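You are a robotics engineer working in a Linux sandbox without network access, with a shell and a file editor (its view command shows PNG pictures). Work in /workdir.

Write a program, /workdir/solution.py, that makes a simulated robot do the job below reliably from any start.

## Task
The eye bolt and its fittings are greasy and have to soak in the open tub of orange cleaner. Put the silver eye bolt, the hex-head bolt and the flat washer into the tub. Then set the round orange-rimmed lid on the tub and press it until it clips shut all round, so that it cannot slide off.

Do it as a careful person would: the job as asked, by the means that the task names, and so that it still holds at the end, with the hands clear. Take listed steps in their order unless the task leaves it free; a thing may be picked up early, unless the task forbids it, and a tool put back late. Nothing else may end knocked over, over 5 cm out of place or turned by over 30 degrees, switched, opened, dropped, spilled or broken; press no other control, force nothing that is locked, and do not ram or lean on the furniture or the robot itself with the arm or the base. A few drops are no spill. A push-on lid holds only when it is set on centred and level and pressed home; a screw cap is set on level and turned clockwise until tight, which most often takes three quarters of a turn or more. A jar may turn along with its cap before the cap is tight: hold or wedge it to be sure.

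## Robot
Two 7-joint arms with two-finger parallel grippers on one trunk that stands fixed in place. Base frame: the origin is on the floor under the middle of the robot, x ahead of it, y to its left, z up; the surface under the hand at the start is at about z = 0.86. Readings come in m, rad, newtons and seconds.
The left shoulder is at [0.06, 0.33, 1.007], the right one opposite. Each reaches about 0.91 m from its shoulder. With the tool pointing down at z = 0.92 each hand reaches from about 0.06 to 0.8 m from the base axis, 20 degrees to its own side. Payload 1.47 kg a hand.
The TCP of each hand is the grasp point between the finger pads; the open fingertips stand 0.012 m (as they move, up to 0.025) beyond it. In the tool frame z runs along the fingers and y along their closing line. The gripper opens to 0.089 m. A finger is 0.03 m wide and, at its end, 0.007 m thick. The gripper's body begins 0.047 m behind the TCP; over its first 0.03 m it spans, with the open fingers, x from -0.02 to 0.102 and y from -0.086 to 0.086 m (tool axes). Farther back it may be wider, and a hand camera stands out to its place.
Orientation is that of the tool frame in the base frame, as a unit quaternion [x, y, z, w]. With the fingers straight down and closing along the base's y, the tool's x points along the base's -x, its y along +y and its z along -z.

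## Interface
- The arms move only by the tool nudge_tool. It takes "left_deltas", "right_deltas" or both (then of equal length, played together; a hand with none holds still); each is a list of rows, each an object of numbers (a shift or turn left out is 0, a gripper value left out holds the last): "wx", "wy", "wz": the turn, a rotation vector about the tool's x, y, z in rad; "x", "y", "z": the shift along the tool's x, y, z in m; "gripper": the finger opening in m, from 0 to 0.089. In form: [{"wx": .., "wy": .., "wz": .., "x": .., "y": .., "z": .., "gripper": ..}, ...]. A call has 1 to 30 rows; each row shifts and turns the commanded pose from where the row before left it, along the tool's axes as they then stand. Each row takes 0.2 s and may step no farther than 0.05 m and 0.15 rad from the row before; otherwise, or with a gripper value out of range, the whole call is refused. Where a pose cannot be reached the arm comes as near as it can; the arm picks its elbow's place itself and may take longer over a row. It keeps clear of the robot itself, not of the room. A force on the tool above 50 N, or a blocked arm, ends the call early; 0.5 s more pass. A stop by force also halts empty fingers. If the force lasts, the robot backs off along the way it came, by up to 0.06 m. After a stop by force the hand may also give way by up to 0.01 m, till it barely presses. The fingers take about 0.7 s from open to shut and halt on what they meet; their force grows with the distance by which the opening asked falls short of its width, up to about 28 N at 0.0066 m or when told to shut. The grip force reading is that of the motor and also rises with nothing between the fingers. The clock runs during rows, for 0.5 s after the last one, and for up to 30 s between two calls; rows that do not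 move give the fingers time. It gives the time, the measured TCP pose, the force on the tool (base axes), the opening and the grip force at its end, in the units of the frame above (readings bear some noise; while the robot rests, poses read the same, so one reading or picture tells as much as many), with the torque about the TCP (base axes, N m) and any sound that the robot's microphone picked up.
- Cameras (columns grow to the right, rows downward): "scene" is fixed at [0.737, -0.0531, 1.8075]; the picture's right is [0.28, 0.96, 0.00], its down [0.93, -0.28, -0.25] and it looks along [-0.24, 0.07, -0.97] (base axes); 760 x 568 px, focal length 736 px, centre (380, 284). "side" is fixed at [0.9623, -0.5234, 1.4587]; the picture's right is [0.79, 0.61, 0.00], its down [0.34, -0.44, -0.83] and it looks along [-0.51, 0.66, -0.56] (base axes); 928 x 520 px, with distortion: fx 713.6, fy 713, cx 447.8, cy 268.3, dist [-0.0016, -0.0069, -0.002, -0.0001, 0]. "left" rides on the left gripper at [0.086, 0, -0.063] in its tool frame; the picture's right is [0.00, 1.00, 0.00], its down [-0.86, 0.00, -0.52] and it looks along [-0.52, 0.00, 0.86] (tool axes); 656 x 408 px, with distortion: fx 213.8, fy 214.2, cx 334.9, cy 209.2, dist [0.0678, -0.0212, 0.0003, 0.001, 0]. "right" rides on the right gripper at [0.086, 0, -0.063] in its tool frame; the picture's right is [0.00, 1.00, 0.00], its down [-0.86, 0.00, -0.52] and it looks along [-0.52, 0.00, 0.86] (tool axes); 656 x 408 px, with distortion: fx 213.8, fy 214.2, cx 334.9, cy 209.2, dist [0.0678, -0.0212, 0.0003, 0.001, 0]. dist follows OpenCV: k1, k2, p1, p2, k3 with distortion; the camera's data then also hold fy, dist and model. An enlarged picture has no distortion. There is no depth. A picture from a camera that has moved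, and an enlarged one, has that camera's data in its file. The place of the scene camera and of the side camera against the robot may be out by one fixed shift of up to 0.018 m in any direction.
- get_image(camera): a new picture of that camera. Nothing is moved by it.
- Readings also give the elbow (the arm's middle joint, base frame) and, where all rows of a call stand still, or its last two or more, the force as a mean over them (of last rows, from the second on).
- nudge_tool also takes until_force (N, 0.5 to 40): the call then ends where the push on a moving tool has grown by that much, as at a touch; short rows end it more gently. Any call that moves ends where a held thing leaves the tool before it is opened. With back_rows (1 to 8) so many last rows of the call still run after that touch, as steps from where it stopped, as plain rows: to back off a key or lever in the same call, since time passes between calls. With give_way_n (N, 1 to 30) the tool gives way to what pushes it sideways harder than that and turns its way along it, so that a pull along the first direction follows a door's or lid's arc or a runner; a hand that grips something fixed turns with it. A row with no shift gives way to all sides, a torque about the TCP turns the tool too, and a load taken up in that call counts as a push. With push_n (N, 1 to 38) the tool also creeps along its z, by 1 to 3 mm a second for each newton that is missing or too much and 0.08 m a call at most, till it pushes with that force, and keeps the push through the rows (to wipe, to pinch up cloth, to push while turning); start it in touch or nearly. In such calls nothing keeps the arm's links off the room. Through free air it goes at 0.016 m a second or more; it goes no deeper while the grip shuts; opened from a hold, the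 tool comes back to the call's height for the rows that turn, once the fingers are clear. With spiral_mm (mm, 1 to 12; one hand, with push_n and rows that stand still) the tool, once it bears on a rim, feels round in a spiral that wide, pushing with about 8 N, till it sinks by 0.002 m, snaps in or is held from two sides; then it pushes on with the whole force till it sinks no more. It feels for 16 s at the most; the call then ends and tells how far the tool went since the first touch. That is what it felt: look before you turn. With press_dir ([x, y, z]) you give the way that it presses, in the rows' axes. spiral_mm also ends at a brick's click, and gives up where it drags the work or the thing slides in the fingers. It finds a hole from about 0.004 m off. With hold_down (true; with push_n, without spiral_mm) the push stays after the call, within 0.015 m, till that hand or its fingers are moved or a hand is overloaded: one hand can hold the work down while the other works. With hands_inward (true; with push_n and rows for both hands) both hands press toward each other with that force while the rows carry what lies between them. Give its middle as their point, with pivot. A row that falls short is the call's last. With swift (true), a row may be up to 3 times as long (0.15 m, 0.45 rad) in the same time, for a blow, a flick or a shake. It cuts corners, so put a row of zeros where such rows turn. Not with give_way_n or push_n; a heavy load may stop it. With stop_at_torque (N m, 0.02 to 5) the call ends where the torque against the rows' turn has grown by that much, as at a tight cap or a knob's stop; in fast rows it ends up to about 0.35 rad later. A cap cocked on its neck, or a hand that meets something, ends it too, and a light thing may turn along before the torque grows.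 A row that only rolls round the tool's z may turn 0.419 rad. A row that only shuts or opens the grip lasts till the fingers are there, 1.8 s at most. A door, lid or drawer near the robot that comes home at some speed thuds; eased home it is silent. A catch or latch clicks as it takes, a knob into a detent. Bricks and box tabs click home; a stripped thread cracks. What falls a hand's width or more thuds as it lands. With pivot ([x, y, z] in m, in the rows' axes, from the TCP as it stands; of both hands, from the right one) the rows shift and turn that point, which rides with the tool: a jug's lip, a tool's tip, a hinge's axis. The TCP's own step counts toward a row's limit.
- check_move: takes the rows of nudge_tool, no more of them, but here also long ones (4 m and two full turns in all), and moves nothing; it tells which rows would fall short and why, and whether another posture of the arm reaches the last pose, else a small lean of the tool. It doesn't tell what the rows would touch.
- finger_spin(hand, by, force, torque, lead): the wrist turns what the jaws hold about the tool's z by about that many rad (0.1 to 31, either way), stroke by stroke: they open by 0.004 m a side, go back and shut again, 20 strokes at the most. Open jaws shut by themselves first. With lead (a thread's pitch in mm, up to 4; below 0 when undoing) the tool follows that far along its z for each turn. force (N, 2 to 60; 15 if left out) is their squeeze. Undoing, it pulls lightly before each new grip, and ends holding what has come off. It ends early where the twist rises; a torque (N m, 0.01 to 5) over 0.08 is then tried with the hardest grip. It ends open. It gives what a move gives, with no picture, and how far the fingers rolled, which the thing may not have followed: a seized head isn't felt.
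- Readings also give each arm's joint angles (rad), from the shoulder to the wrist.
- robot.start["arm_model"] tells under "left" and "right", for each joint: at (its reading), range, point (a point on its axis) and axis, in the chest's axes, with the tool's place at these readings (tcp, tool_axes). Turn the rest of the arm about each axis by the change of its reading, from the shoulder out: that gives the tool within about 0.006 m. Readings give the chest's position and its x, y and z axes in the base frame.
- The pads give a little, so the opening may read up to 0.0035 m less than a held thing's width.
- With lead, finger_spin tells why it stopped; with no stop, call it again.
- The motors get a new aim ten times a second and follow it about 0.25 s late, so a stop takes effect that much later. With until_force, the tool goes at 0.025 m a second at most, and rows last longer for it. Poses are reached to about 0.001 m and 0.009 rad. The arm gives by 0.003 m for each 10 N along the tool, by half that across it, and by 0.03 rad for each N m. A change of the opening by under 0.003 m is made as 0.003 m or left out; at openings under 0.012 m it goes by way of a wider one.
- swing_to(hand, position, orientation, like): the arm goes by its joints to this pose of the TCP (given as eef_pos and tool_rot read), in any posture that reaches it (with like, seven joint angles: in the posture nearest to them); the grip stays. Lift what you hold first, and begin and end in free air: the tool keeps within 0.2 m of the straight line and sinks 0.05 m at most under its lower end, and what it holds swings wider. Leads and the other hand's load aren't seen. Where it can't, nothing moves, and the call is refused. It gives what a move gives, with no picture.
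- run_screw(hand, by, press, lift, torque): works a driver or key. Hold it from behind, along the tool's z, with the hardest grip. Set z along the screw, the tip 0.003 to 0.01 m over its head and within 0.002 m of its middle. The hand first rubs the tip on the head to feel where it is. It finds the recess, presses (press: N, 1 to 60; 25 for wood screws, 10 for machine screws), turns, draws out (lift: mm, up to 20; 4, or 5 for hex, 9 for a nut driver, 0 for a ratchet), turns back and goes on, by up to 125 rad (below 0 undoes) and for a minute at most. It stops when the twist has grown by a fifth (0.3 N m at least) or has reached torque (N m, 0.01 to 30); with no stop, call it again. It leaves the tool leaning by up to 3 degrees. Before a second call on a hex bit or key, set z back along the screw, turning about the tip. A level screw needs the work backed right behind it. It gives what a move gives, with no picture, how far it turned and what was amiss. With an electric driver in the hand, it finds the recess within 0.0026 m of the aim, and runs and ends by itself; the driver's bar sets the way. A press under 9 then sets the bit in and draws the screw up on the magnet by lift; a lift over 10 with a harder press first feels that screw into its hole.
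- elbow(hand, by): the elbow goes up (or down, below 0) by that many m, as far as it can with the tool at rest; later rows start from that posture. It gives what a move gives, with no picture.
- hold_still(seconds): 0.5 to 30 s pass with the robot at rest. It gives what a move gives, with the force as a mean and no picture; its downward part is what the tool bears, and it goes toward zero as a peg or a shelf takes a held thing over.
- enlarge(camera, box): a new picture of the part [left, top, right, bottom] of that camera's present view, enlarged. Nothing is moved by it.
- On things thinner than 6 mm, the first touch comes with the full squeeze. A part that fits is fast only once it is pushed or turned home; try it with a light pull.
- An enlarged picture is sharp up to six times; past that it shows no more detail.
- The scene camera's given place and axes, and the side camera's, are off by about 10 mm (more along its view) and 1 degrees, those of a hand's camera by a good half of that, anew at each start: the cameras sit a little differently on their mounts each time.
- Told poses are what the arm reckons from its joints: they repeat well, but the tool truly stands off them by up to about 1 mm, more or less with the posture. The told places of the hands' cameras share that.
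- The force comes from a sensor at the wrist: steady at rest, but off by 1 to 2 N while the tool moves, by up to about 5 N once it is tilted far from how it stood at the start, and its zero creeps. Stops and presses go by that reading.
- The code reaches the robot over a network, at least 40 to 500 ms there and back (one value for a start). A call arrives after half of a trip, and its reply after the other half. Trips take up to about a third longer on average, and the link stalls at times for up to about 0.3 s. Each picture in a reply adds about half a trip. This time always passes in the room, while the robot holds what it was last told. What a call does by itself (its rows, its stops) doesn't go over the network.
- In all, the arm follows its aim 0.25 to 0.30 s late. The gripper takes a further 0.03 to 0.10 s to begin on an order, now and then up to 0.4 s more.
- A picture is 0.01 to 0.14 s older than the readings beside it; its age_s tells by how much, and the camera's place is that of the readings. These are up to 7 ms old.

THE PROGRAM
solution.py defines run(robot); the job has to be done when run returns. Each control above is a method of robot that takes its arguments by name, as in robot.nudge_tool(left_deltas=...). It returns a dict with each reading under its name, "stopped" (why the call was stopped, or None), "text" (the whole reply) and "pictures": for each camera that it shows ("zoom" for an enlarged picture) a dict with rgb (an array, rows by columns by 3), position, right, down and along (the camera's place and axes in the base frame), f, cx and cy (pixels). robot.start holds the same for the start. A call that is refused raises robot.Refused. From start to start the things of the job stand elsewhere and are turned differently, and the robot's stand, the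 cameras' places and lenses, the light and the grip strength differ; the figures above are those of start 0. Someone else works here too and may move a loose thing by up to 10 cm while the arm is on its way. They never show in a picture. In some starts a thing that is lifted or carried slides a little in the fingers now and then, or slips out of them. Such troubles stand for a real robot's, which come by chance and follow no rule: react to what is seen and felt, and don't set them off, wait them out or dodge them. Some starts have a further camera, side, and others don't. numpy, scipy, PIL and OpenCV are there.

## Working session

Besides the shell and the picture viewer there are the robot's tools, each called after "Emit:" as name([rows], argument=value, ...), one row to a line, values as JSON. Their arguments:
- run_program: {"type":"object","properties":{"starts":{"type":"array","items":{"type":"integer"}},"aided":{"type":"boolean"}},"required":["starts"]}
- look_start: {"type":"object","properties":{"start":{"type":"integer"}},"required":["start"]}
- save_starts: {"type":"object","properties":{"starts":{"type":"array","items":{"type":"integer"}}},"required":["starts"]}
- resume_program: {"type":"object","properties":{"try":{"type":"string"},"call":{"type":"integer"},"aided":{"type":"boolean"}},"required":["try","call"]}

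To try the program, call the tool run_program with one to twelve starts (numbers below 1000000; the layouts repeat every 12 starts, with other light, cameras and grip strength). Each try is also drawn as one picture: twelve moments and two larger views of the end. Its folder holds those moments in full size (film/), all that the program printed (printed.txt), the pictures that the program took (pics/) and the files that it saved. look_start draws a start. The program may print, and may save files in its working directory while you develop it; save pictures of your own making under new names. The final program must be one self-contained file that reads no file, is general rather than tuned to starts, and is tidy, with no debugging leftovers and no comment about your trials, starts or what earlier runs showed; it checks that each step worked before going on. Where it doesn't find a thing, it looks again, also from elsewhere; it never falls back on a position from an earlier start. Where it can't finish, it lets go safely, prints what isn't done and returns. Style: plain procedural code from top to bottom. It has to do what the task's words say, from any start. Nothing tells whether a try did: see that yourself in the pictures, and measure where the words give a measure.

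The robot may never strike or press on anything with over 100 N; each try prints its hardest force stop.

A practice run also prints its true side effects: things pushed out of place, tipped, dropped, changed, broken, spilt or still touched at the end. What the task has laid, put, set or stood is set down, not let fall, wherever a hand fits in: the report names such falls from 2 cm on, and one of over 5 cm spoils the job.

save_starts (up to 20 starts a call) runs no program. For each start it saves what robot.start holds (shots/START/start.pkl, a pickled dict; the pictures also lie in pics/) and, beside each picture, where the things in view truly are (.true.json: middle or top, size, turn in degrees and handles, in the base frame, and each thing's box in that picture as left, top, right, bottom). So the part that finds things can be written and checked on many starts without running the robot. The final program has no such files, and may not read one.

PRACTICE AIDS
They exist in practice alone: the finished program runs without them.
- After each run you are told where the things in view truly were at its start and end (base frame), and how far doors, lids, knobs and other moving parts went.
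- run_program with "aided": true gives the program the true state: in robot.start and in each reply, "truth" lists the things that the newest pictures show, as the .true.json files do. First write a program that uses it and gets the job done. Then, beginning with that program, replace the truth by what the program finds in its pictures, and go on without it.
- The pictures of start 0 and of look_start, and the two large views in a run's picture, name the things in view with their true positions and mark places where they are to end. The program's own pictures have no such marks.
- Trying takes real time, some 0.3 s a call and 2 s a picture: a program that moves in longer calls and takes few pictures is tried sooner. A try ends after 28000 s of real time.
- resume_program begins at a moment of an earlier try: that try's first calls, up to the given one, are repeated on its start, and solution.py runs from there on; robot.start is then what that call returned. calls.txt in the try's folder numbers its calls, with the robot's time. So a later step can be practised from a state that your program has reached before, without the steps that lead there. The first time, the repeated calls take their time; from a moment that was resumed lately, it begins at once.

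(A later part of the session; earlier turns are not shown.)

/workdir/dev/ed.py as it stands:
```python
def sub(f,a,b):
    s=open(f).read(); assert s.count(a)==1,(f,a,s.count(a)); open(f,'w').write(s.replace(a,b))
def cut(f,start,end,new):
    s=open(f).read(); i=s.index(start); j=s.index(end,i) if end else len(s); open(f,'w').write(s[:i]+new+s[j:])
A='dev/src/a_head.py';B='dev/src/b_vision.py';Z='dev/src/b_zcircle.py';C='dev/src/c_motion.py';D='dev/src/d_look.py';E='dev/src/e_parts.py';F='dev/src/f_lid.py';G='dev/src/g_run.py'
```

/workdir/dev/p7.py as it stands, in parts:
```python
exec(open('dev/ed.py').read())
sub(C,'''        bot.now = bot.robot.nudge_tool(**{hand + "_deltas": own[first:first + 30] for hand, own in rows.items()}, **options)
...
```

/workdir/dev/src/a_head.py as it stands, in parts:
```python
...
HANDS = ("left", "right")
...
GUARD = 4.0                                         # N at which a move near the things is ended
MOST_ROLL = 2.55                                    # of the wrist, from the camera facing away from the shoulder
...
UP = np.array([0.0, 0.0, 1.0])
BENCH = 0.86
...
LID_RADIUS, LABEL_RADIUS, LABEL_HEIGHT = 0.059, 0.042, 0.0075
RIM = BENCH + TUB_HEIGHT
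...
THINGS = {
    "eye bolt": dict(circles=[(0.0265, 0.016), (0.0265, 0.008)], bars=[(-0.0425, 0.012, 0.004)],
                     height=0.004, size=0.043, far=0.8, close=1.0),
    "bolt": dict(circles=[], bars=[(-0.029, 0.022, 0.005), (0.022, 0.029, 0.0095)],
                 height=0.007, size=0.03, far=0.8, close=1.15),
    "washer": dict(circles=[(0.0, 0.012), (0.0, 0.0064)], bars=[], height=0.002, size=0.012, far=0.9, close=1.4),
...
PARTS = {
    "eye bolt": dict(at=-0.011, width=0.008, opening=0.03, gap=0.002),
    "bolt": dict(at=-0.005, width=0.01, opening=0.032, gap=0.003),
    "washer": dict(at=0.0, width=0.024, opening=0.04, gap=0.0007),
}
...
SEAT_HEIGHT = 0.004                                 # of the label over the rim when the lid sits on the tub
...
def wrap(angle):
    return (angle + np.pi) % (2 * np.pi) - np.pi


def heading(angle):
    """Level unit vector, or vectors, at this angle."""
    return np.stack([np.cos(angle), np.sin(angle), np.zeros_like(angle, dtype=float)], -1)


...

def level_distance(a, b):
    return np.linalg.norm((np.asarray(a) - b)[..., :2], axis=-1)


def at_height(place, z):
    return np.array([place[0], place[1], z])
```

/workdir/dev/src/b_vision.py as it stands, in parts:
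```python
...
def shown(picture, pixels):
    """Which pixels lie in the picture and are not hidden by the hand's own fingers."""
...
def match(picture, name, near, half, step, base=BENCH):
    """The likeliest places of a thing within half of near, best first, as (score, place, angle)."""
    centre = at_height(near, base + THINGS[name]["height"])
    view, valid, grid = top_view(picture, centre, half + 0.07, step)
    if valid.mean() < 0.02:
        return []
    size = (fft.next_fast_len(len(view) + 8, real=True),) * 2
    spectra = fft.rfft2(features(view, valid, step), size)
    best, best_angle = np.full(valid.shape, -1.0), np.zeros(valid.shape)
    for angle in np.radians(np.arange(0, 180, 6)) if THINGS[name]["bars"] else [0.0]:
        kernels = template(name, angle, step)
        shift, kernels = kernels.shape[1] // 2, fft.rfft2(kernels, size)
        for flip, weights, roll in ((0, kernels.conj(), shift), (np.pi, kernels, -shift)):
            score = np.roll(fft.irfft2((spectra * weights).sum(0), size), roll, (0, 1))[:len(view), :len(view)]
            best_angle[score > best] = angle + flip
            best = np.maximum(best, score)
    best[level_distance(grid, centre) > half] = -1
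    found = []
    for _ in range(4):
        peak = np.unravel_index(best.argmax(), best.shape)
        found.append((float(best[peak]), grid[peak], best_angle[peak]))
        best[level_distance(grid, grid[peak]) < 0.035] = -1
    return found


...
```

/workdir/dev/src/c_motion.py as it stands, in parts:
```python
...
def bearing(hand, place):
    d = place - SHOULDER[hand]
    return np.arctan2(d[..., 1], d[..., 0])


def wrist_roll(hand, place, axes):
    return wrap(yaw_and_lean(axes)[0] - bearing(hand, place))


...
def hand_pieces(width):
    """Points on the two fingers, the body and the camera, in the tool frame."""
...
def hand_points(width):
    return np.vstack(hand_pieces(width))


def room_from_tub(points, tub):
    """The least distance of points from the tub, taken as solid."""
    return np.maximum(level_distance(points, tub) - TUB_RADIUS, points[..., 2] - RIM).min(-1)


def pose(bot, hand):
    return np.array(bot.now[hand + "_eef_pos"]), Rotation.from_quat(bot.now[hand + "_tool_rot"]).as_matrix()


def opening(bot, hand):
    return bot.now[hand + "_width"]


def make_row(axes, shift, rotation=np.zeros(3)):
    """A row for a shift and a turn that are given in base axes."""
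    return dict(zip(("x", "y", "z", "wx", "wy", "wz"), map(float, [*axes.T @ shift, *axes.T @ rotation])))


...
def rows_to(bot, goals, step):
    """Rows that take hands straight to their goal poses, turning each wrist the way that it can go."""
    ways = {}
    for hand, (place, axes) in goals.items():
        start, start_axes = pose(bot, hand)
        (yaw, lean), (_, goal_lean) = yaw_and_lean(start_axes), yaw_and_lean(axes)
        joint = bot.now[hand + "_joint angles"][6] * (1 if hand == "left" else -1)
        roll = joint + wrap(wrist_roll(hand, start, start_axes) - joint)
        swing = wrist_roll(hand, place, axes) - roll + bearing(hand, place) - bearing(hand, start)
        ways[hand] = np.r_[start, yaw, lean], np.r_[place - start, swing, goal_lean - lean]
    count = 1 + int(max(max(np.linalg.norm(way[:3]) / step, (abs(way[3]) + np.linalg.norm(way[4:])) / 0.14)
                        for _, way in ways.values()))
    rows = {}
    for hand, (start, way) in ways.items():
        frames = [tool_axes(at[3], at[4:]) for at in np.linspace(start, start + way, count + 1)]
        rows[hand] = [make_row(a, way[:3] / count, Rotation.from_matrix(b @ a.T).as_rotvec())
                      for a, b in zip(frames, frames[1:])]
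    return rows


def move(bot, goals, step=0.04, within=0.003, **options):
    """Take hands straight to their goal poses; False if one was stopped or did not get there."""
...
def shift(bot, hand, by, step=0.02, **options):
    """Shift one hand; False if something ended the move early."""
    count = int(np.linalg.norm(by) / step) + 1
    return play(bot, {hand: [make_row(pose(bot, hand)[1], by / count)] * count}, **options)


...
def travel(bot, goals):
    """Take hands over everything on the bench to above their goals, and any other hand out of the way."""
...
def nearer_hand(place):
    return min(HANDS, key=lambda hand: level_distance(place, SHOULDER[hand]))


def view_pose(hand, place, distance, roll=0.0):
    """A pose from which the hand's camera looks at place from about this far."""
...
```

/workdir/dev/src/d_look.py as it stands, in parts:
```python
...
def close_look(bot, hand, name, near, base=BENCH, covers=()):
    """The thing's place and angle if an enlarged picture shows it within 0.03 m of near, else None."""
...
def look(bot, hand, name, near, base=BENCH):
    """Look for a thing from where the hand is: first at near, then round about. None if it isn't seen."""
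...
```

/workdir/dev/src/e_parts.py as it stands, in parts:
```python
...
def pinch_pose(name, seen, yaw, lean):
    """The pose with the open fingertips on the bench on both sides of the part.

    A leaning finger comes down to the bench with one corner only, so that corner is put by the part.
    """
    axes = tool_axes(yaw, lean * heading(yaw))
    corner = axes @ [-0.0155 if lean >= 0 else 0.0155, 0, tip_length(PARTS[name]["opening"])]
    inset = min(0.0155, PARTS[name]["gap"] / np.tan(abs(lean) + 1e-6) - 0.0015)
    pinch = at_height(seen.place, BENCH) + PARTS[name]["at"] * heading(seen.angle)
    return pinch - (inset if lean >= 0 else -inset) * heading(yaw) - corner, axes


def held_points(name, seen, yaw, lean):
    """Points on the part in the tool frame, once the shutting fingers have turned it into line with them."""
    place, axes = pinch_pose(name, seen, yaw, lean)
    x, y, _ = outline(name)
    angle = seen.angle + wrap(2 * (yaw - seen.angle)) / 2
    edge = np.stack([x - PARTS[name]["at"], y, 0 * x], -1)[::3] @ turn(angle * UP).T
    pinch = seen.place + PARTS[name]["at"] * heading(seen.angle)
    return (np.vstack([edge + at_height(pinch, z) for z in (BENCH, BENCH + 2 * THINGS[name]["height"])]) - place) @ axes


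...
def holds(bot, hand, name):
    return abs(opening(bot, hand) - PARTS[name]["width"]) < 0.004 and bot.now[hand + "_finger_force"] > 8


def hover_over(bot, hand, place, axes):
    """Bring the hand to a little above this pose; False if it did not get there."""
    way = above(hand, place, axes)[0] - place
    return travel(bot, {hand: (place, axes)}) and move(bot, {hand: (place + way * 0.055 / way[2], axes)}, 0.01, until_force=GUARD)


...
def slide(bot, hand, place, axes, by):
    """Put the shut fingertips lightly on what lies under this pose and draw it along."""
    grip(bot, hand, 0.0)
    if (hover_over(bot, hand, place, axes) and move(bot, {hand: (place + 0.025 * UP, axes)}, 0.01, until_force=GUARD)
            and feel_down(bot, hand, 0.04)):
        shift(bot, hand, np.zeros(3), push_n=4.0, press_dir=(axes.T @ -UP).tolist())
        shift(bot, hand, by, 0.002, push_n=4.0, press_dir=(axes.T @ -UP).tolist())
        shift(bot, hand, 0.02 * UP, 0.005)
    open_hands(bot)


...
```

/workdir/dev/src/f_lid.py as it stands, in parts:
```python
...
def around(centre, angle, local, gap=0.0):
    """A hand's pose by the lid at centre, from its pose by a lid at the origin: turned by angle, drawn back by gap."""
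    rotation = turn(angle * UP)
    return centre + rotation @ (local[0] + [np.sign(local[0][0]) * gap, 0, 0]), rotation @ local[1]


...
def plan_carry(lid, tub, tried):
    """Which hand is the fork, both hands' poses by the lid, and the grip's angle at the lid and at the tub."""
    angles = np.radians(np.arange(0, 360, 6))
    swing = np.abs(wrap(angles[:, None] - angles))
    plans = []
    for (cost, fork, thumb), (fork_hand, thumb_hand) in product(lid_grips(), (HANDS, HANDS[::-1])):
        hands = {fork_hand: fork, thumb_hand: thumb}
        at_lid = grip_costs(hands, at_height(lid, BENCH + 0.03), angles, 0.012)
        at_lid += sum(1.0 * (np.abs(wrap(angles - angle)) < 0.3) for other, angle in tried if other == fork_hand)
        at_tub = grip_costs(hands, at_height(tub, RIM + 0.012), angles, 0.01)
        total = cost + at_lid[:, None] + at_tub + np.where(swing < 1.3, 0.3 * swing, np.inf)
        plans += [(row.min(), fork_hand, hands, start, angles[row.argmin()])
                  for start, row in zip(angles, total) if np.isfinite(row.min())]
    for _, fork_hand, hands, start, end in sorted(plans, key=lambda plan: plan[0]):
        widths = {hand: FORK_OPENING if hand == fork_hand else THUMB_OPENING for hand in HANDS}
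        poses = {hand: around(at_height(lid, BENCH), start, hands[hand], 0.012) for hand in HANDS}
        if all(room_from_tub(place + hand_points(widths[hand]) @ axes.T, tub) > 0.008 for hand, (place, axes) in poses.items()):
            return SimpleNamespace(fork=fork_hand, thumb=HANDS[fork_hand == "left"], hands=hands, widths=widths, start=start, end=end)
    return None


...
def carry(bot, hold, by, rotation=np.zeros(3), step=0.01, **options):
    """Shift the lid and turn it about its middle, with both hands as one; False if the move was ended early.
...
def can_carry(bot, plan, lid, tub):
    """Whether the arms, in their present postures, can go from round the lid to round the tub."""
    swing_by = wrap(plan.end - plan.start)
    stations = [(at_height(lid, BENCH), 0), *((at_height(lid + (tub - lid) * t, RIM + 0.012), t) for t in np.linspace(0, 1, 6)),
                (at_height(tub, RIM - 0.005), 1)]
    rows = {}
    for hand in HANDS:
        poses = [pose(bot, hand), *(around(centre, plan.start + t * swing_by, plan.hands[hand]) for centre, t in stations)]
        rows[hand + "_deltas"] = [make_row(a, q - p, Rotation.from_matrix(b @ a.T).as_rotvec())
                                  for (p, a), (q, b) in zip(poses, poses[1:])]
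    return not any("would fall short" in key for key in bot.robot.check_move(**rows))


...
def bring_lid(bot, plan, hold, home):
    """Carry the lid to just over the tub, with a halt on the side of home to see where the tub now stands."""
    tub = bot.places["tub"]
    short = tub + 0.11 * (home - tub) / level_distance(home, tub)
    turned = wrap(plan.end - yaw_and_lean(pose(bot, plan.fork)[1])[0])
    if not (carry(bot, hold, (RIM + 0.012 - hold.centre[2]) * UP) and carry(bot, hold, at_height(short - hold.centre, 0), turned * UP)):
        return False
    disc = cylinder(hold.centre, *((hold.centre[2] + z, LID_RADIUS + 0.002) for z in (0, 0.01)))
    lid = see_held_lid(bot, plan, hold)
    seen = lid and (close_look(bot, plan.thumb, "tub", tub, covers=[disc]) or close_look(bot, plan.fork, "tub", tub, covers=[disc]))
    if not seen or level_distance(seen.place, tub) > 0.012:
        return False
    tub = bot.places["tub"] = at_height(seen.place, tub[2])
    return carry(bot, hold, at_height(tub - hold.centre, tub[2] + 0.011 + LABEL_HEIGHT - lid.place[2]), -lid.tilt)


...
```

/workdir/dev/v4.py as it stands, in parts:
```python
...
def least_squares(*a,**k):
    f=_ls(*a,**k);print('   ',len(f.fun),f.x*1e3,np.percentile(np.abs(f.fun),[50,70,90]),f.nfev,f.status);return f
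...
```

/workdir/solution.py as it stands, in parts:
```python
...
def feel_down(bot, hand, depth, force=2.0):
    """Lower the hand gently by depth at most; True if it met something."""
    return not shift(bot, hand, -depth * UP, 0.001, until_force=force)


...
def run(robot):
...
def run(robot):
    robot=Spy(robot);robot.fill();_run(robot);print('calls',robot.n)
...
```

```bash
cd /workdir; cat dev/src/[a-g]_*.py > dev/final.py; wc dev/final.py; awk 'length>120{print FILENAME":"FNR": "$0}' dev/src/*.py; python -m pyflakes dev/final.py; python -m pycodestyle --max-line-length=120 dev/final.py | head; python - <<'EOF'
import re,ast
s=open('/workdir/dev/final.py').read()
t=ast.parse(s)
names=[n.name for n in t.body if isinstance(n,(ast.FunctionDef,ast.ClassDef))]+[x.id for n in t.body if isinstance(n,ast.Assign) for tg in n.targets for x in ast.walk(tg) if isinstance(x,ast.Name)]+[a.asname or a.name for n in t.body if isinstance(n,(ast.Import,ast.ImportFrom)) for a in n.names]
print([n for n in names if len(re.findall(r'\b'+n+r'\b',s))<2])
for f in t.body:
    if isinstance(f,ast.FunctionDef):
        st={x.id for x in ast.walk(f) if isinstance(x,ast.Name) and isinstance(x.ctx,ast.Store)}|{a.arg for a in f.args.args}
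        ld={x.id for x in ast.walk(f) if isinstance(x,ast.Name) and isinstance(x.ctx,ast.Load)}
        if st-ld-{'_'}: print(f.name,st-ld)
        if (st & set(names)): print('shadow',f.name,st&set(names))
EOF
```

```text
 1266  8113 62211 dev/final.py
dev/src/b_zcircle.py:20:     good = (top > np.maximum(least, np.maximum(before, after))) & shown(picture, pixels)[:, np.abs(offsets) < span + 0.001].all(1)
dev/src/b_zcircle.py:40:     for span, free in ((0.006, 3), (0.004, 3), (0.003, 5), (0.002, 5)) if name == "lid" else ((0.006, 3), (0.003, 3), (0.002, 3)):
dev/src/c_motion.py:119:         errors = [(np.linalg.norm(pose(bot, hand)[0] - place), Rotation.from_matrix(pose(bot, hand)[1].T @ axes).magnitude())
dev/src/d_look.py:27:         covers = [*covers, *(at + piece @ frame.T for piece in hand_pieces(opening(bot, each))[:2 if each == hand else 4])]
dev/src/d_look.py:124:         return np.concatenate([*edges, mount / np.repeat([0.006, 0.012], 3), [(centre[2] - BENCH - LABEL_HEIGHT) / 0.001],
dev/src/d_look.py:127:     fit = least_squares(misfit, np.r_[np.zeros(6), views[0][3], np.zeros(5 * len(views))], loss="soft_l1", f_scale=2, x_scale=0.001)
dev/src/e_parts.py:65:     return travel(bot, {hand: (place, axes)}) and move(bot, {hand: (place + way * 0.055 / way[2], axes)}, 0.01, until_force=GUARD)
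dev/src/e_parts.py:91:     if hover_over(bot, hand, place, axes) and shift(bot, hand, place + 0.015 * UP - pose(bot, hand)[0], 0.005, until_force=GUARD):
dev/src/e_parts.py:120:     by = ways[np.argmin(level_distance(ends, bot.homes[name]) + stretch - 1.5 * level_distance(spot + ways, tub).clip(0, 0.13))]
dev/src/e_parts.py:181:         arrived = travel(bot, {hand: (place, axes)}) and move(bot, {hand: (at_height(place, entry), axes)}, 0.01, 0.0015)
dev/src/e_parts.py:256:             print(f"The {name} left the hand over the tub and is nowhere on the bench, so it is taken to be in the tub.")
dev/src/f_lid.py:48:         cost += np.where((spare < 0) | (roll > MOST_ROLL), np.inf, 20 * (0.025 - spare).clip(0) + 0.6 * (roll - 1.9).clip(0))
dev/src/f_lid.py:71:         if all(room_from_tub(place + hand_points(widths[hand]) @ axes.T, tub) > 0.008 for hand, (place, axes) in poses.items()):
dev/src/f_lid.py:72:             return SimpleNamespace(fork=fork_hand, thumb=HANDS[fork_hand == "left"], hands=hands, widths=widths, start=start, end=end)
dev/src/f_lid.py:121:     held = seen and np.linalg.norm(seen.place - LABEL_HEIGHT * UP - hold.centre) < 0.007 and np.linalg.norm(seen.tilt) < 0.15
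dev/src/f_lid.py:140:     stations = [(at_height(lid, BENCH), 0), *((at_height(lid + (tub - lid) * t, RIM + 0.012), t) for t in np.linspace(0, 1, 6)),
dev/src/f_lid.py:144:         poses = [pose(bot, hand), *(around(centre, plan.start + t * swing_by, plan.hands[hand]) for centre, t in stations)]
dev/src/f_lid.py:193:     if not (carry(bot, hold, (RIM + 0.012 - hold.centre[2]) * UP) and carry(bot, hold, at_height(short - hold.centre, 0), turned * UP)):
dev/src/f_lid.py:197:     seen = lid and (close_look(bot, plan.thumb, "tub", tub, covers=[disc]) or close_look(bot, plan.fork, "tub", tub, covers=[disc]))
dev/src/f_lid.py:307:         seen = travel(bot, {hand: view_pose(hand, tub, 0.2, roll)}) and look(bot, hand, "lid", tub, tub[2] + SEAT_HEIGHT - LABEL_HEIGHT)
['run']
shadow match {'shift'}
shadow make_row {'shift'}
shadow rows_to {'swing'}
shadow pinch_pose {'pinch'}
shadow held_points {'pinch'}
shadow plan_carry {'swing'}
python3.13: No module named pyflakes
python3.13: No module named pycodestyle
```

```bash
cd /workdir; cp -r dev/src dev/src_v3; cat > dev/p8.py <<'EOF'
exec(open('dev/ed.py').read())
sub(Z,'''    good = (top > np.maximum(least, np.maximum(before, after))) & shown(picture, pixels)[:, np.abs(offsets) < span + 0.001].all(1)
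''','''    in_view = shown(picture, pixels)[:, np.abs(offsets) < span + 0.001].all(1)
    good = in_view & (top > np.maximum(least, np.maximum(before, after)))
''')
sub(Z,'''    for span, free in ((0.006, 3), (0.004, 3), (0.003, 5), (0.002, 5)) if name == "lid" else ((0.006, 3), (0.003, 3), (0.002, 3)):
''','''    rounds = {"lid": ((0.006, 3), (0.004, 3), (0.003, 5), (0.002, 5)), "tub": ((0.006, 3), (0.003, 3), (0.002, 3))}
    for span, free in rounds[name]:
''')
sub(C,'''        errors = [(np.linalg.norm(pose(bot, hand)[0] - place), Rotation.from_matrix(pose(bot, hand)[1].T @ axes).magnitude())
                  for hand, (place, axes) in goals.items()]
        if all(off < within and angle < 0.02 for off, angle in errors):
''','''        if all(np.linalg.norm(pose(bot, hand)[0] - place) < within
               and np.linalg.norm(turn_between(pose(bot, hand)[1], axes)) < 0.02
               for hand, (place, axes) in goals.items()):
''')
sub(A,'''def level_distance''','''def turn_between(axes, goal_axes):
    return Rotation.from_matrix(goal_axes @ axes.T).as_rotvec()


def level_distance''')
sub(C,'''        rows[hand] = [make_row(a, way[:3] / count, Rotation.from_matrix(b @ a.T).as_rotvec())
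                      for a, b in zip(frames, frames[1:])]
''','''        rows[hand] = [make_row(a, way[:3] / count, turn_between(a, b)) for a, b in zip(frames, frames[1:])]
''')
sub(C,'''def make_row(axes, shift, rotation=np.zeros(3)):''','''def make_row(axes, by, rotation=np.zeros(3)):''')
sub(C,'''[*axes.T @ shift, *axes.T @ rotation]''','''[*axes.T @ by, *axes.T @ rotation]''')
sub(C,'''        swing = wrist_roll(hand, place, axes) - roll + bearing(hand, place) - bearing(hand, start)
        ways[hand] = np.r_[start, yaw, lean], np.r_[place - start, swing, goal_lean - lean]
''','''        twist = wrist_roll(hand, place, axes) - roll + bearing(hand, place) - bearing(hand, start)
        ways[hand] = np.r_[start, yaw, lean], np.r_[place - start, twist, goal_lean - lean]
''')
sub(B,'''        shift, kernels = kernels.shape[1] // 2, fft.rfft2(kernels, size)
        for flip, weights, roll in ((0, kernels.conj(), shift), (np.pi, kernels, -shift)):''','''        middle, kernels = kernels.shape[1] // 2, fft.rfft2(kernels, size)
        for flip, weights, roll in ((0, kernels.conj(), middle), (np.pi, kernels, -middle)):''')
sub(D,'''        covers = [*covers, *(at + piece @ frame.T for piece in hand_pieces(opening(bot, each))[:2 if each == hand else 4])]
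''','''        pieces = hand_pieces(opening(bot, each))[:2 if each == hand else 4]
        covers = [*covers, *(at + piece @ frame.T for piece in pieces)]
''')
sub(D,'''        return np.concatenate([*edges, mount / np.repeat([0.006, 0.012], 3), [(centre[2] - BENCH - LABEL_HEIGHT) / 0.001],
                               (slack / [0.0004, 0.0004, 0.0004, 0.0015, 0.0015]).ravel()])

    fit = least_squares(misfit, np.r_[np.zeros(6), views[0][3], np.zeros(5 * len(views))], loss="soft_l1", f_scale=2, x_scale=0.001)
''','''        return np.concatenate([*edges, mount / np.repeat([0.006, 0.012], 3),
                               [(centre[2] - BENCH - LABEL_HEIGHT) / 0.001],
                               (slack / [0.0004, 0.0004, 0.0004, 0.0015, 0.0015]).ravel()])

    guess = np.r_[np.zeros(6), views[0][3], np.zeros(5 * len(views))]
    fit = least_squares(misfit, guess, loss="soft_l1", f_scale=2, x_scale=0.001)
''')
sub(E,'''    pinch = at_height(seen.place, BENCH) + PARTS[name]["at"] * heading(seen.angle)
    return pinch - (inset''','''    spot = at_height(seen.place, BENCH) + PARTS[name]["at"] * heading(seen.angle)
    return spot - (inset''')
sub(E,'''    pinch = seen.place + PARTS[name]["at"] * heading(seen.angle)
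    return (np.vstack([edge + at_height(pinch, z) for z in (BENCH, BENCH + 2 * THINGS[name]["height"])]) - place) @ axes
''','''    spot = seen.place + PARTS[name]["at"] * heading(seen.angle)
    return (np.vstack([edge + at_height(spot, z) for z in (BENCH, BENCH + 2 * THINGS[name]["height"])]) - place) @ axes
''')
sub(E,'''    return travel(bot, {hand: (place, axes)}) and move(bot, {hand: (place + way * 0.055 / way[2], axes)}, 0.01, until_force=GUARD)
''','''    return (travel(bot, {hand: (place, axes)})
            and move(bot, {hand: (place + way * 0.055 / way[2], axes)}, 0.01, until_force=GUARD))
''')
sub(E,'''    if hover_over(bot, hand, place, axes) and shift(bot, hand, place + 0.015 * UP - pose(bot, hand)[0], 0.005, until_force=GUARD):
''','''    if (hover_over(bot, hand, place, axes)
            and shift(bot, hand, place + 0.015 * UP - pose(bot, hand)[0], 0.005, until_force=GUARD)):
''')
sub(E,'''    by = ways[np.argmin(level_distance(ends, bot.homes[name]) + stretch - 1.5 * level_distance(spot + ways, tub).clip(0, 0.13))]
''','''    clearance = level_distance(spot + ways, tub).clip(0, 0.13)
    by = ways[np.argmin(level_distance(ends, bot.homes[name]) + stretch - 1.5 * clearance)]
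''')
sub(E,'''        arrived = travel(bot, {hand: (place, axes)}) and move(bot, {hand: (at_height(place, entry), axes)}, 0.01, 0.0015)
        if not (arrived and holds(bot, hand, name)):
''','''        if not (travel(bot, {hand: (place, axes)}) and move(bot, {hand: (at_height(place, entry), axes)}, 0.01, 0.0015)
                and holds(bot, hand, name)):
''')
sub(E,'''is nowhere on the bench, so it is taken to be in the tub.")''','''is nowhere on the bench, so it is taken to be in it.")''')
sub(F,'''        cost += np.where((spare < 0) | (roll > MOST_ROLL), np.inf, 20 * (0.025 - spare).clip(0) + 0.6 * (roll - 1.9).clip(0))
''','''        strain = 20 * (0.025 - spare).clip(0) + 0.6 * (roll - 1.9).clip(0)
        cost += np.where((spare < 0) | (roll > MOST_ROLL), np.inf, strain)
''')
sub(F,'''    swing = np.abs(wrap(angles[:, None] - angles))''','''    twist = np.abs(wrap(angles[:, None] - angles))''')
sub(F,'''np.where(swing < 1.3, 0.3 * swing, np.inf)''','''np.where(twist < 1.3, 0.3 * twist, np.inf)''')
sub(F,'''        if all(room_from_tub(place + hand_points(widths[hand]) @ axes.T, tub) > 0.008 for hand, (place, axes) in poses.items()):
            return SimpleNamespace(fork=fork_hand, thumb=HANDS[fork_hand == "left"], hands=hands, widths=widths, start=start, end=end)
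''','''        if all(room_from_tub(place + hand_points(widths[hand]) @ axes.T, tub) > 0.008
               for hand, (place, axes) in poses.items()):
            return SimpleNamespace(fork=fork_hand, thumb=HANDS[fork_hand == "left"], hands=hands, widths=widths,
                                   start=start, end=end)
''')
sub(F,'''    held = seen and np.linalg.norm(seen.place - LABEL_HEIGHT * UP - hold.centre) < 0.007 and np.linalg.norm(seen.tilt) < 0.15
    return seen if held else None
''','''    if not seen or np.linalg.norm(seen.place - LABEL_HEIGHT * UP - hold.centre) > 0.007:
        return None
    return seen if np.linalg.norm(seen.tilt) < 0.15 else None
''')
cut(F,'    swing_by = wrap(','    return not any("would fall','''    twist = wrap(plan.end - plan.start)
    stations = [(at_height(lid, BENCH), 0),
                *((at_height(lid + (tub - lid) * t, RIM + 0.012), t) for t in np.linspace(0, 1, 6)),
                (at_height(tub, RIM - 0.005), 1)]
    rows = {}
    for hand in HANDS:
        poses = [pose(bot, hand), *(around(centre, plan.start + t * twist, plan.hands[hand]) for centre, t in stations)]
        rows[hand + "_deltas"] = [make_row(a, q - p, turn_between(a, b)) for (p, a), (q, b) in zip(poses, poses[1:])]
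''')
sub(F,'''    if not (carry(bot, hold, (RIM + 0.012 - hold.centre[2]) * UP) and carry(bot, hold, at_height(short - hold.centre, 0), turned * UP)):
''','''    if not (carry(bot, hold, (RIM + 0.012 - hold.centre[2]) * UP)
            and carry(bot, hold, at_height(short - hold.centre, 0), turned * UP)):
''')
sub(F,'''    seen = lid and (close_look(bot, plan.thumb, "tub", tub, covers=[disc]) or close_look(bot, plan.fork, "tub", tub, covers=[disc]))
''','''    seen = lid and (close_look(bot, plan.thumb, "tub", tub, covers=[disc])
                    or close_look(bot, plan.fork, "tub", tub, covers=[disc]))
''')
sub(F,'''    tub = bot.places["tub"]
    hand = nearer_hand(tub)
    for roll in (1.2, -1.2):
        seen = travel(bot, {hand: view_pose(hand, tub, 0.2, roll)}) and look(bot, hand, "lid", tub, tub[2] + SEAT_HEIGHT - LABEL_HEIGHT)
''','''    tub = bot.places["tub"]
    hand, base = nearer_hand(tub), tub[2] + SEAT_HEIGHT - LABEL_HEIGHT
    for roll in (1.2, -1.2):
        seen = travel(bot, {hand: view_pose(hand, tub, 0.2, roll)}) and look(bot, hand, "lid", tub, base)
''')
EOF
python dev/p8.py; cat dev/src/[a-g]_*.py > dev/final.py; awk 'length>120{print FILENAME":"FNR": "$0}' dev/src/*.py; python - <<'EOF'
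import re
s=open('/workdir/dev/final.py').read()
for m in re.finditer(r'(\n+)(def |class |@|# -----)',s):
    n=len(m[1]);prev=s[:m.start()].rsplit('\n',1)[-1]
    if n!=3 and not prev.startswith(('# ----','@')): print(n,repr(prev[:50]),s[m.end():m.end()+20].split('\n')[0])
print(repr(s[-30:]))
EOF
```

```text
'teps)}.")\n    travel(bot, {})\n'
```

```bash
cd /workdir; sed -n 1,100p dev/final.py; tail -30 dev/final.py; grep -n "#" dev/final.py | grep -v -- "-----" | cut -c1-140
```

```text
"""Put the eye bolt, the hex-head bolt and the washer into the tub and clip the lid on.

Things are found by their outlines, first in the fixed cameras and then from close by with the
hand cameras. The lid is wider than a gripper opens, so it is carried between both hands.
Lengths are in m, angles in rad, places in the base frame.
"""
from functools import lru_cache
from itertools import product
from types import SimpleNamespace

import cv2
import numpy as np
from scipy import fft
from scipy.ndimage import gaussian_filter1d, map_coordinates
from scipy.optimize import least_squares
from scipy.spatial import cKDTree
from scipy.spatial.transform import Rotation

HANDS = ("left", "right")
SHOULDER = {"left": np.array([0.06, 0.33, 1.007]), "right": np.array([0.06, -0.33, 1.007])}
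CAMERA_PLACE = np.array([0.086, 0.0, -0.063])       # of a hand camera, in the tool frame
CAMERA_AXIS = np.array([-0.517, 0.0, 0.856])
OPEN, VIEW_OPENING = 0.089, 0.06
GUARD = 4.0                                         # N at which a move near the things is ended
MOST_ROLL = 2.55                                    # of the wrist, from the camera facing away from the shoulder
NOWHERE = -1000.0                                   # pixel coordinate of what a camera cannot show
UP = np.array([0.0, 0.0, 1.0])

BENCH = 0.86
TUB_RADIUS, RIM_RADIUS, FOOT_RADIUS, TUB_HEIGHT = 0.055, 0.0543, 0.047, 0.089
LID_RADIUS, LABEL_RADIUS, LABEL_HEIGHT = 0.059, 0.042, 0.0075
RIM = BENCH + TUB_HEIGHT
THREAD_PITCH = 0.0015
CIRCLE = {"lid": LABEL_RADIUS, "tub": RIM_RADIUS}
TRAVEL = RIM + 0.07                                 # TCP height at which a hand clears all on the bench

# Outlines from above, about each thing's middle, with the head or the eye toward +x.
# circles: (x, radius); bars: (x from, x to, half width); height: of the outline over the bench;
# size: half the length; far, close: the least match that is worth a close look, and that counts in one.
THINGS = {
    "eye bolt": dict(circles=[(0.0265, 0.016), (0.0265, 0.008)], bars=[(-0.0425, 0.012, 0.004)],
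                     height=0.004, size=0.043, far=0.8, close=1.0),
    "bolt": dict(circles=[], bars=[(-0.029, 0.022, 0.005), (0.022, 0.029, 0.0095)],
                 height=0.007, size=0.03, far=0.8, close=1.15),
    "washer": dict(circles=[(0.0, 0.012), (0.0, 0.0064)], bars=[], height=0.002, size=0.012, far=0.9, close=1.4),
    "lid": dict(circles=[(0.0, LID_RADIUS), (0.0, LABEL_RADIUS)], bars=[], height=LABEL_HEIGHT, size=0.059, far=0.6),
    "tub": dict(circles=[(0.0, TUB_RADIUS)], bars=[], height=TUB_HEIGHT, size=0.055, far=0.5),
}

# at: where along its x a part is pinched; width: its width there; opening: that of the fingers round it;
# gap: how far over the bench the edge of a leaning finger may be there.
PARTS = {
    "eye bolt": dict(at=-0.011, width=0.008, opening=0.03, gap=0.002),
    "bolt": dict(at=-0.005, width=0.01, opening=0.032, gap=0.003),
    "washer": dict(at=0.0, width=0.024, opening=0.04, gap=0.0007),
}

# The lid is squeezed between the two fingers of one hand (the fork) and one fingertip of the other (the thumb).
FORK_OPENING, THUMB_OPENING = 0.055, 0.04
SQUEEZE = 7.0
SEAT_HEIGHT = 0.004                                 # of the label over the rim when the lid sits on the tub

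# Distance, wrist roll, and the side to which the camera is aimed past the lid (0: straight at it).
CALIBRATION_VIEWS = ((0.24, 1.4, 0), (0.28, 0.4, 2.0), (0.24, 0, 0), (0.34, 0, 0), (0.28, -0.4, -2.0), (0.24, -1.4, 0))


class GiveUp(Exception):
    """The job cannot be carried on."""


# ---------------------------------------------------------------- geometry

def wrap(angle):
    return (angle + np.pi) % (2 * np.pi) - np.pi


def heading(angle):
    """Level unit vector, or vectors, at this angle."""
    return np.stack([np.cos(angle), np.sin(angle), np.zeros_like(angle, dtype=float)], -1)


def turn(vector):
    return Rotation.from_rotvec(vector).as_matrix()


def turn_between(axes, goal_axes):
    return Rotation.from_matrix(goal_axes @ axes.T).as_rotvec()


def level_distance(a, b):
    return np.linalg.norm((np.asarray(a) - b)[..., :2], axis=-1)


def at_height(place, z):
    return np.array([place[0], place[1], z])


# ---------------------------------------------------------------- pictures

def project(picture, points):
        elif loose_height and (bot.heard_snap or lid.place[2] < loose_height - 0.0008):
            return
        else:
            press(bot, hand, spot, 31.0 if loose_height else 26.0)
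            loose_height = loose_height or lid.place[2]
    raise GiveUp("the lid did not clip shut")


# ---------------------------------------------------------------- the job

def run(robot):
    bot = SimpleNamespace(robot=robot, now=robot.start, mount={}, places={}, homes={}, heard_snap=False,
                          fate=dict.fromkeys(PARTS, "out"), in_tub=np.zeros((0, 2)))
    bot.first = {hand: (robot.start["pictures"][hand], pose(bot, hand)) for hand in HANDS}
    lid_steps = ["lid onto the tub", "lid clipped shut"]
    try:
        find(bot, "tub")
        find(bot, "lid")
        for hand in HANDS:
            calibrate(bot, hand)
        find(bot, "tub")
        fill_tub(bot)
        put_lid_on(bot)
        lid_steps.pop(0)
        clip_lid(bot)
        print("The three parts are in the tub and the lid is clipped shut.")
    except (GiveUp, robot.Refused) as trouble:
        part_steps = [f"{name} into the tub" for name, fate in bot.fate.items() if fate == "out"]
        print(f"Stopped because {trouble}. Not done: {', '.join(part_steps + lid_steps)}.")
    travel(bot, {})
21:CAMERA_PLACE = np.array([0.086, 0.0, -0.063])       # of a hand camera, in the tool frame
24:GUARD = 4.0                                         # N at which a move near the things is ended
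25:MOST_ROLL = 2.55                                    # of the wrist, from the camera facing away from the shoulder
26:NOWHERE = -1000.0                                   # pixel coordinate of what a camera cannot show
35:TRAVEL = RIM + 0.07                                 # TCP height at which a hand clears all on the bench
37:# Outlines from above, about each thing's middle, with the head or the eye toward +x.
38:# circles: (x, radius); bars: (x from, x to, half width); height: of the outline over the bench;
39:# size: half the length; far, close: the least match that is worth a close look, and that counts in one.
50:# at: where along its x a part is pinched; width: its width there; opening: that of the fingers round it;
51:# gap: how far over the bench the edge of a leaning finger may be there.
58:# The lid is squeezed between the two fingers of one hand (the fork) and one fingertip of the other (the thumb).
61:SEAT_HEIGHT = 0.004                                 # of the label over the rim when the lid sits on the tub
63:# Distance, wrist roll, and the side to which the camera is aimed past the lid (0: straight at it).
```

```bash
cd /workdir; cat > dev/p9.py <<'EOF'
exec(open('dev/ed.py').read())
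sub(E,'''    if (hover_over(bot, hand, place, axes)
            and shift(bot, hand, place + 0.015 * UP - pose(bot, hand)[0], 0.005, until_force=GUARD)):
        feel_down(bot, hand, 0.02)
''','''    if hover_over(bot, hand, place, axes):
        shift(bot, hand, place + 0.015 * UP - pose(bot, hand)[0], 0.005, until_force=GUARD)
    feel_down(bot, hand, pose(bot, hand)[0][2] - place[2] + 0.005)
''')
cut(G,'def run(robot):','    lid_steps = [','''def run(robot):
    bot = SimpleNamespace(
        robot=robot,
        now=robot.start,                            # the newest readings
        first={},                                   # a whole picture of each hand's camera, with the hand's pose
        mount={},                                   # how each hand's camera truly sits
        homes={},                                   # where each thing was first seen
        places={},                                  # where it was last seen
        fate=dict.fromkeys(PARTS, "out"),
        in_tub=np.zeros((0, 2)),                    # outlines of the parts put in, about the tub's middle
        heard_snap=False)
    for hand in HANDS:
        bot.first[hand] = robot.start["pictures"][hand], pose(bot, hand)
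''')
EOF
python dev/p9.py; cat dev/src/[a-g]_*.py > solution.py; python -c "import solution"; awk 'length>120' solution.py; grep -n -i -E "truth|open\(|pickle|debug" solution.py; md5sum solution.py; cp solution.py dev/final_v1.py
```

```text
86c2b1453a909c8318a6622af12c8d5a  solution.py
```

Emit:
run_program(starts=[1008,1009,1010,1011,1012,1013,1014,1015,1016,1017,1018,1019])

```text
start 1008: the program ran to its end; ended at 575 s after 232 calls; force stops 0; side effects: none; picture: runs/042_start1008/film.png
truly, at the start (base frame, m): eye bolt middle [0.707, 0.071, 0.864], turned -135.0 degrees; hand cleaner tub middle [0.764, -0.056, 0.905], turned -135.0 degrees; bolt middle [0.622, -0.014, 0.869], turned -135.0 degrees; washer middle [0.785, 0.135, 0.861], turned -135.0 degrees
truly, at the end (base frame, m): hand cleaner tub middle [0.767, -0.056, 0.905], turned -135.0 degrees; bench scale tare button middle [0.487, -0.494, 0.879], slid to -0.0 (shut 0.0, open 0.002); bench scale middle [0.587, -0.516, 0.869], turned -135.0 degrees
truly, parts that move: bench scale tare button slides from 0 (shut) to 2 (open) mm: -0 at the start, -0 to -0 on the way, -0 at the end
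The three parts are in the tub and the lid is clipped shut.

start 1009: the program ran to its end; ended at 536 s after 359 calls; force stops 0; side effects: none; picture: runs/042_start1009/film.png
truly, at the start (base frame, m): eye bolt middle [0.35, 0.45, 0.864], turned -90.0 degrees; hand cleaner tub middle [0.48, 0.4, 0.905], turned -90.0 degrees; bolt middle [0.35, 0.33, 0.869], turned -90.0 degrees; washer middle [0.36, 0.55, 0.861], turned -90.0 degrees; lid middle [0.47, 0.21, 0.865], turned -90.0 degrees
truly, at the end (base frame, m): hand cleaner tub middle [0.48, 0.4, 0.905], turned -90.0 degrees; bolt middle [0.392, 0.401, 0.869], turned -87.0 degrees; washer middle [0.449, 0.415, 0.876], turned 105.0 degrees; socket middle [0.48, 0.6, 0.874], turned -90.0 degrees
truly, parts that move: bench scale tare button slides from 0 (shut) to 2 (open) mm: -0 at the start, -0 to -0 on the way, -0 at the end
The washer left the hand over the tub and is nowhere on the bench, so it is taken to be in it.
Stopped because a part could not be found or picked up. Not done: bolt into the tub, lid onto the tub, lid clipped shut.

start 1010: the program ran to its end; ended at 522 s after 222 calls; force stops 0; side effects: none; picture: runs/042_start1010/film.png
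truly, at the start (base frame, m): eye bolt middle [0.707, 0.071, 0.864], turned -135.0 degrees; hand cleaner tub middle [0.764, -0.056, 0.905], turned -135.0 degrees; bolt middle [0.622, -0.014, 0.869], turned -135.0 degrees; washer middle [0.785, 0.135, 0.861], turned -135.0 degrees; lid middle [0.622, -0.184, 0.865], turned -135.0 degrees
truly, at the end (base frame, m): hand cleaner tub middle [0.767, -0.056, 0.905], turned -135.0 degrees; bench scale tare button middle [0.487, -0.494, 0.879], slid to -0.0 (shut 0.0, open 0.002); bench scale middle [0.587, -0.516, 0.869], turned -135.0 degrees
truly, parts that move: bench scale tare button slides from 0 (shut) to 2 (open) mm: -0 at the start, -0 to -0 on the way, -0 at the end
The three parts are in the tub and the lid is clipped shut.

start 1011: the program ran to its end; ended at 467 s after 210 calls; force stops 0; side effects: none; picture: runs/042_start1011/film.png
truly, at the start (base frame, m): eye bolt middle [0.707, 0.071, 0.864], turned -135.0 degrees; hand cleaner tub middle [0.764, -0.056, 0.905], turned -135.0 degrees; bolt middle [0.622, -0.014, 0.869], turned -135.0 degrees; washer middle [0.785, 0.135, 0.861], turned -135.0 degrees; lid middle [0.622, -0.184, 0.865], turned -135.0 degrees
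truly, at the end (base frame, m): hand cleaner tub middle [0.767, -0.056, 0.905], turned -135.0 degrees; bolt middle [0.77, -0.066, 0.877], turned -166.0 degrees; bench scale tare button middle [0.487, -0.494, 0.879], slid to -0.0 (shut 0.0, open 0.002); bench scale middle [0.587, -0.516, 0.869], turned -135.0 degrees
truly, parts that move: bench scale tare button slides from 0 (shut) to 2 (open) mm: -0 at the start, -0 to -0 on the way, -0 at the end
The three parts are in the tub and the lid is clipped shut.

start 1012: the program ran to its end; ended at 463 s after 210 calls; force stops 0; side effects: none; picture: runs/042_start1012/film.png
truly, at the start (base frame, m): eye bolt middle [0.4, 0.45, 0.864], turned -90.0 degrees; hand cleaner tub middle [0.53, 0.4, 0.905], turned -90.0 degrees; bolt middle [0.4, 0.33, 0.869], turned -90.0 degrees; washer middle [0.41, 0.55, 0.861], turned -90.0 degrees; lid middle [0.52, 0.21, 0.865], turned -90.0 degrees; socket middle [0.53, 0.6, 0.874], turned -90.0 degrees; brass valve body middle [0.683, 0.426, 0.905], turned -90.0 degrees; brass valve body middle [0.683, 0.338, 0.905], turned -90.0 degrees; brass valve body middle [0.683, 0.514, 0.905], turned -90.0 degrees; bench scale tare button middle [0.644, -0.105, 0.879], slid to -0.0 (shut 0.0, open 0.002)
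truly, at the end (base frame, m): hand cleaner tub middle [0.532, 0.402, 0.905], turned -90.0 degrees; lid middle [0.532, 0.402, 0.948], turned -89.0 degrees; socket middle [0.53, 0.6, 0.874], turned -90.0 degrees
truly, parts that move: bench scale tare button slides from 0 (shut) to 2 (open) mm: -0 at the start, -0 to -0 on the way, -0 at the end
The three parts are in the tub and the lid is clipped shut.

start 1013: the program ran to its end; ended at 553 s after 229 calls; force stops 0; side effects: none; picture: runs/042_start1013/film.png
truly, at the start (base frame, m): eye bolt middle [0.707, 0.071, 0.864], turned -135.0 degrees; hand cleaner tub middle [0.764, -0.056, 0.905], turned -135.0 degrees; bolt middle [0.622, -0.014, 0.869], turned -135.0 degrees; washer middle [0.785, 0.135, 0.861], turned -135.0 degrees
truly, at the end (base frame, m): hand cleaner tub middle [0.767, -0.056, 0.905], turned -135.0 degrees; bench scale tare button middle [0.487, -0.494, 0.879], slid to -0.0 (shut 0.0, open 0.002); bench scale middle [0.587, -0.516, 0.869], turned -135.0 degrees
truly, parts that move: bench scale tare button slides from 0 (shut) to 2 (open) mm: -0 at the start, -0 to -0 on the way, -0 at the end
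The three parts are in the tub and the lid is clipped shut.

start 1014: the program ran to its end; ended at 518 s after 231 calls; force stops 0; side effects: none; picture: runs/042_start1014/film.png
truly, at the start (base frame, m): eye bolt middle [0.672, -0.035, 0.864], turned -135.0 degrees; hand cleaner tub middle [0.728, -0.162, 0.905], turned -135.0 degrees; bolt middle [0.587, -0.12, 0.869], turned -135.0 degrees; washer middle [0.75, 0.028, 0.861], turned -135.0 degrees; lid middle [0.587, -0.29, 0.865], turned -135.0 degrees
truly, at the end (base frame, m): hand cleaner tub middle [0.732, -0.163, 0.905], turned -135.0 degrees; bench scale tare button middle [0.452, -0.6, 0.879], slid to -0.0 (shut 0.0, open 0.002); bench scale middle [0.552, -0.622, 0.869], turned -135.0 degrees
truly, parts that move: bench scale tare button slides from 0 (shut) to 2 (open) mm: -0 at the start, -0 to -0 on the way, -0 at the end
The three parts are in the tub and the lid is clipped shut.

start 1015: the program ran to its end; ended at 611 s after 241 calls; force stops 0; side effects: none; picture: runs/042_start1015/film.png
truly, at the start (base frame, m): eye bolt middle [0.707, 0.071, 0.864], turned -135.0 degrees; hand cleaner tub middle [0.764, -0.056, 0.905], turned -135.0 degrees; bolt middle [0.622, -0.014, 0.869], turned -135.0 degrees; washer middle [0.785, 0.135, 0.861], turned -135.0 degrees; lid middle [0.622, -0.184, 0.865], turned -135.0 degrees
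truly, at the end (base frame, m): hand cleaner tub middle [0.768, -0.057, 0.905], turned -135.0 degrees; bolt middle [0.754, -0.078, 0.874], turned -42.0 degrees; bench scale tare button middle [0.487, -0.494, 0.879], slid to -0.0 (shut 0.0, open 0.002); bench scale middle [0.587, -0.516, 0.869], turned -135.0 degrees
truly, parts that move: bench scale tare button slides from 0 (shut) to 2 (open) mm: -0 at the start, -0 to -0 on the way, -0 at the end
The three parts are in the tub and the lid is clipped shut.

start 1016: the program ran to its end; ended at 403 s after 212 calls; force stops 0; side effects: none; picture: runs/042_start1016/film.png
truly, at the start (base frame, m): eye bolt middle [0.4, 0.5, 0.864], turned -90.0 degrees; hand cleaner tub middle [0.53, 0.45, 0.905], turned -90.0 degrees; bolt middle [0.4, 0.38, 0.869], turned -90.0 degrees; washer middle [0.41, 0.6, 0.861], turned -90.0 degrees; lid middle [0.52, 0.26, 0.865], turned -90.0 degrees; socket middle [0.53, 0.65, 0.874], turned -90.0 degrees; bench scale tare button middle [0.644, -0.055, 0.879], slid to -0.0 (shut 0.0, open 0.002)
truly, at the end (base frame, m): hand cleaner tub middle [0.533, 0.453, 0.905], turned -89.0 degrees; lid middle [0.533, 0.453, 0.948], turned -89.0 degrees; socket middle [0.53, 0.65, 0.874], turned -90.0 degrees
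truly, parts that move: bench scale tare button slides from 0 (shut) to 2 (open) mm: -0 at the start, -0 to -0 on the way, -0 at the end
The three parts are in the tub and the lid is clipped shut.

start 1017: the program ran to its end; ended at 439 s after 215 calls; force stops 0; side effects: none; picture: runs/042_start1017/film.png
truly, at the start (base frame, m): eye bolt middle [0.4, 0.5, 0.864], turned -90.0 degrees; hand cleaner tub middle [0.53, 0.45, 0.905], turned -90.0 degrees; bolt middle [0.4, 0.38, 0.869], turned -90.0 degrees; washer middle [0.41, 0.6, 0.861], turned -90.0 degrees; lid middle [0.52, 0.26, 0.865], turned -90.0 degrees; bench scale tare button middle [0.644, -0.055, 0.879], slid to -0.0 (shut 0.0, open 0.002)
truly, at the end (base frame, m): hand cleaner tub middle [0.535, 0.451, 0.905], turned -91.0 degrees; lid middle [0.535, 0.451, 0.948], turned -89.0 degrees; socket middle [0.53, 0.65, 0.874], turned -90.0 degrees
truly, parts that move: bench scale tare button slides from 0 (shut) to 2 (open) mm: -0 at the start, -0 to -0 on the way, -0 at the end
The three parts are in the tub and the lid is clipped shut.

start 1018: the program ran to its end; ended at 482 s after 222 calls; force stops 0; side effects: none; picture: runs/042_start1018/film.png
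truly, at the start (base frame, m): eye bolt middle [0.672, 0.035, 0.864], turned -135.0 degrees; hand cleaner tub middle [0.728, -0.092, 0.905], turned -135.0 degrees; bolt middle [0.587, -0.049, 0.869], turned -135.0 degrees; washer middle [0.75, 0.099, 0.861], turned -135.0 degrees; lid middle [0.587, -0.219, 0.865], turned -135.0 degrees
truly, at the end (base frame, m): eye bolt middle [0.728, -0.124, 0.906], turned 0.0 degrees; hand cleaner tub middle [0.762, -0.116, 0.905], turned -124.0 degrees; bench scale tare button middle [0.452, -0.53, 0.879], slid to -0.0 (shut 0.0, open 0.002); bench scale middle [0.552, -0.551, 0.869], turned -135.0 degrees
truly, parts that move: bench scale tare button slides from 0 (shut) to 2 (open) mm: -0 at the start, -0 to -0 on the way, -0 at the end
The three parts are in the tub and the lid is clipped shut.

start 1019: the program ran to its end; ended at 471 s after 228 calls; force stops 0; side effects: none; picture: runs/042_start1019/film.png
truly, at the start (base frame, m): eye bolt middle [0.4, 0.5, 0.864], turned -90.0 degrees; hand cleaner tub middle [0.53, 0.45, 0.905], turned -90.0 degrees; bolt middle [0.4, 0.38, 0.869], turned -90.0 degrees; washer middle [0.41, 0.6, 0.861], turned -90.0 degrees; lid middle [0.52, 0.26, 0.865], turned -90.0 degrees; bench scale tare button middle [0.644, -0.055, 0.879], slid to -0.0 (shut 0.0, open 0.002)
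truly, at the end (base frame, m): hand cleaner tub middle [0.534, 0.451, 0.905], turned -90.0 degrees; lid middle [0.534, 0.451, 0.948], turned -90.0 degrees; socket middle [0.53, 0.65, 0.874], turned -90.0 degrees
truly, parts that move: bench scale tare button slides from 0 (shut) to 2 (open) mm: -0 at the start, -0 to -0 on the way, -0 at the end
The three parts are in the tub and the lid is clipped shut.
```

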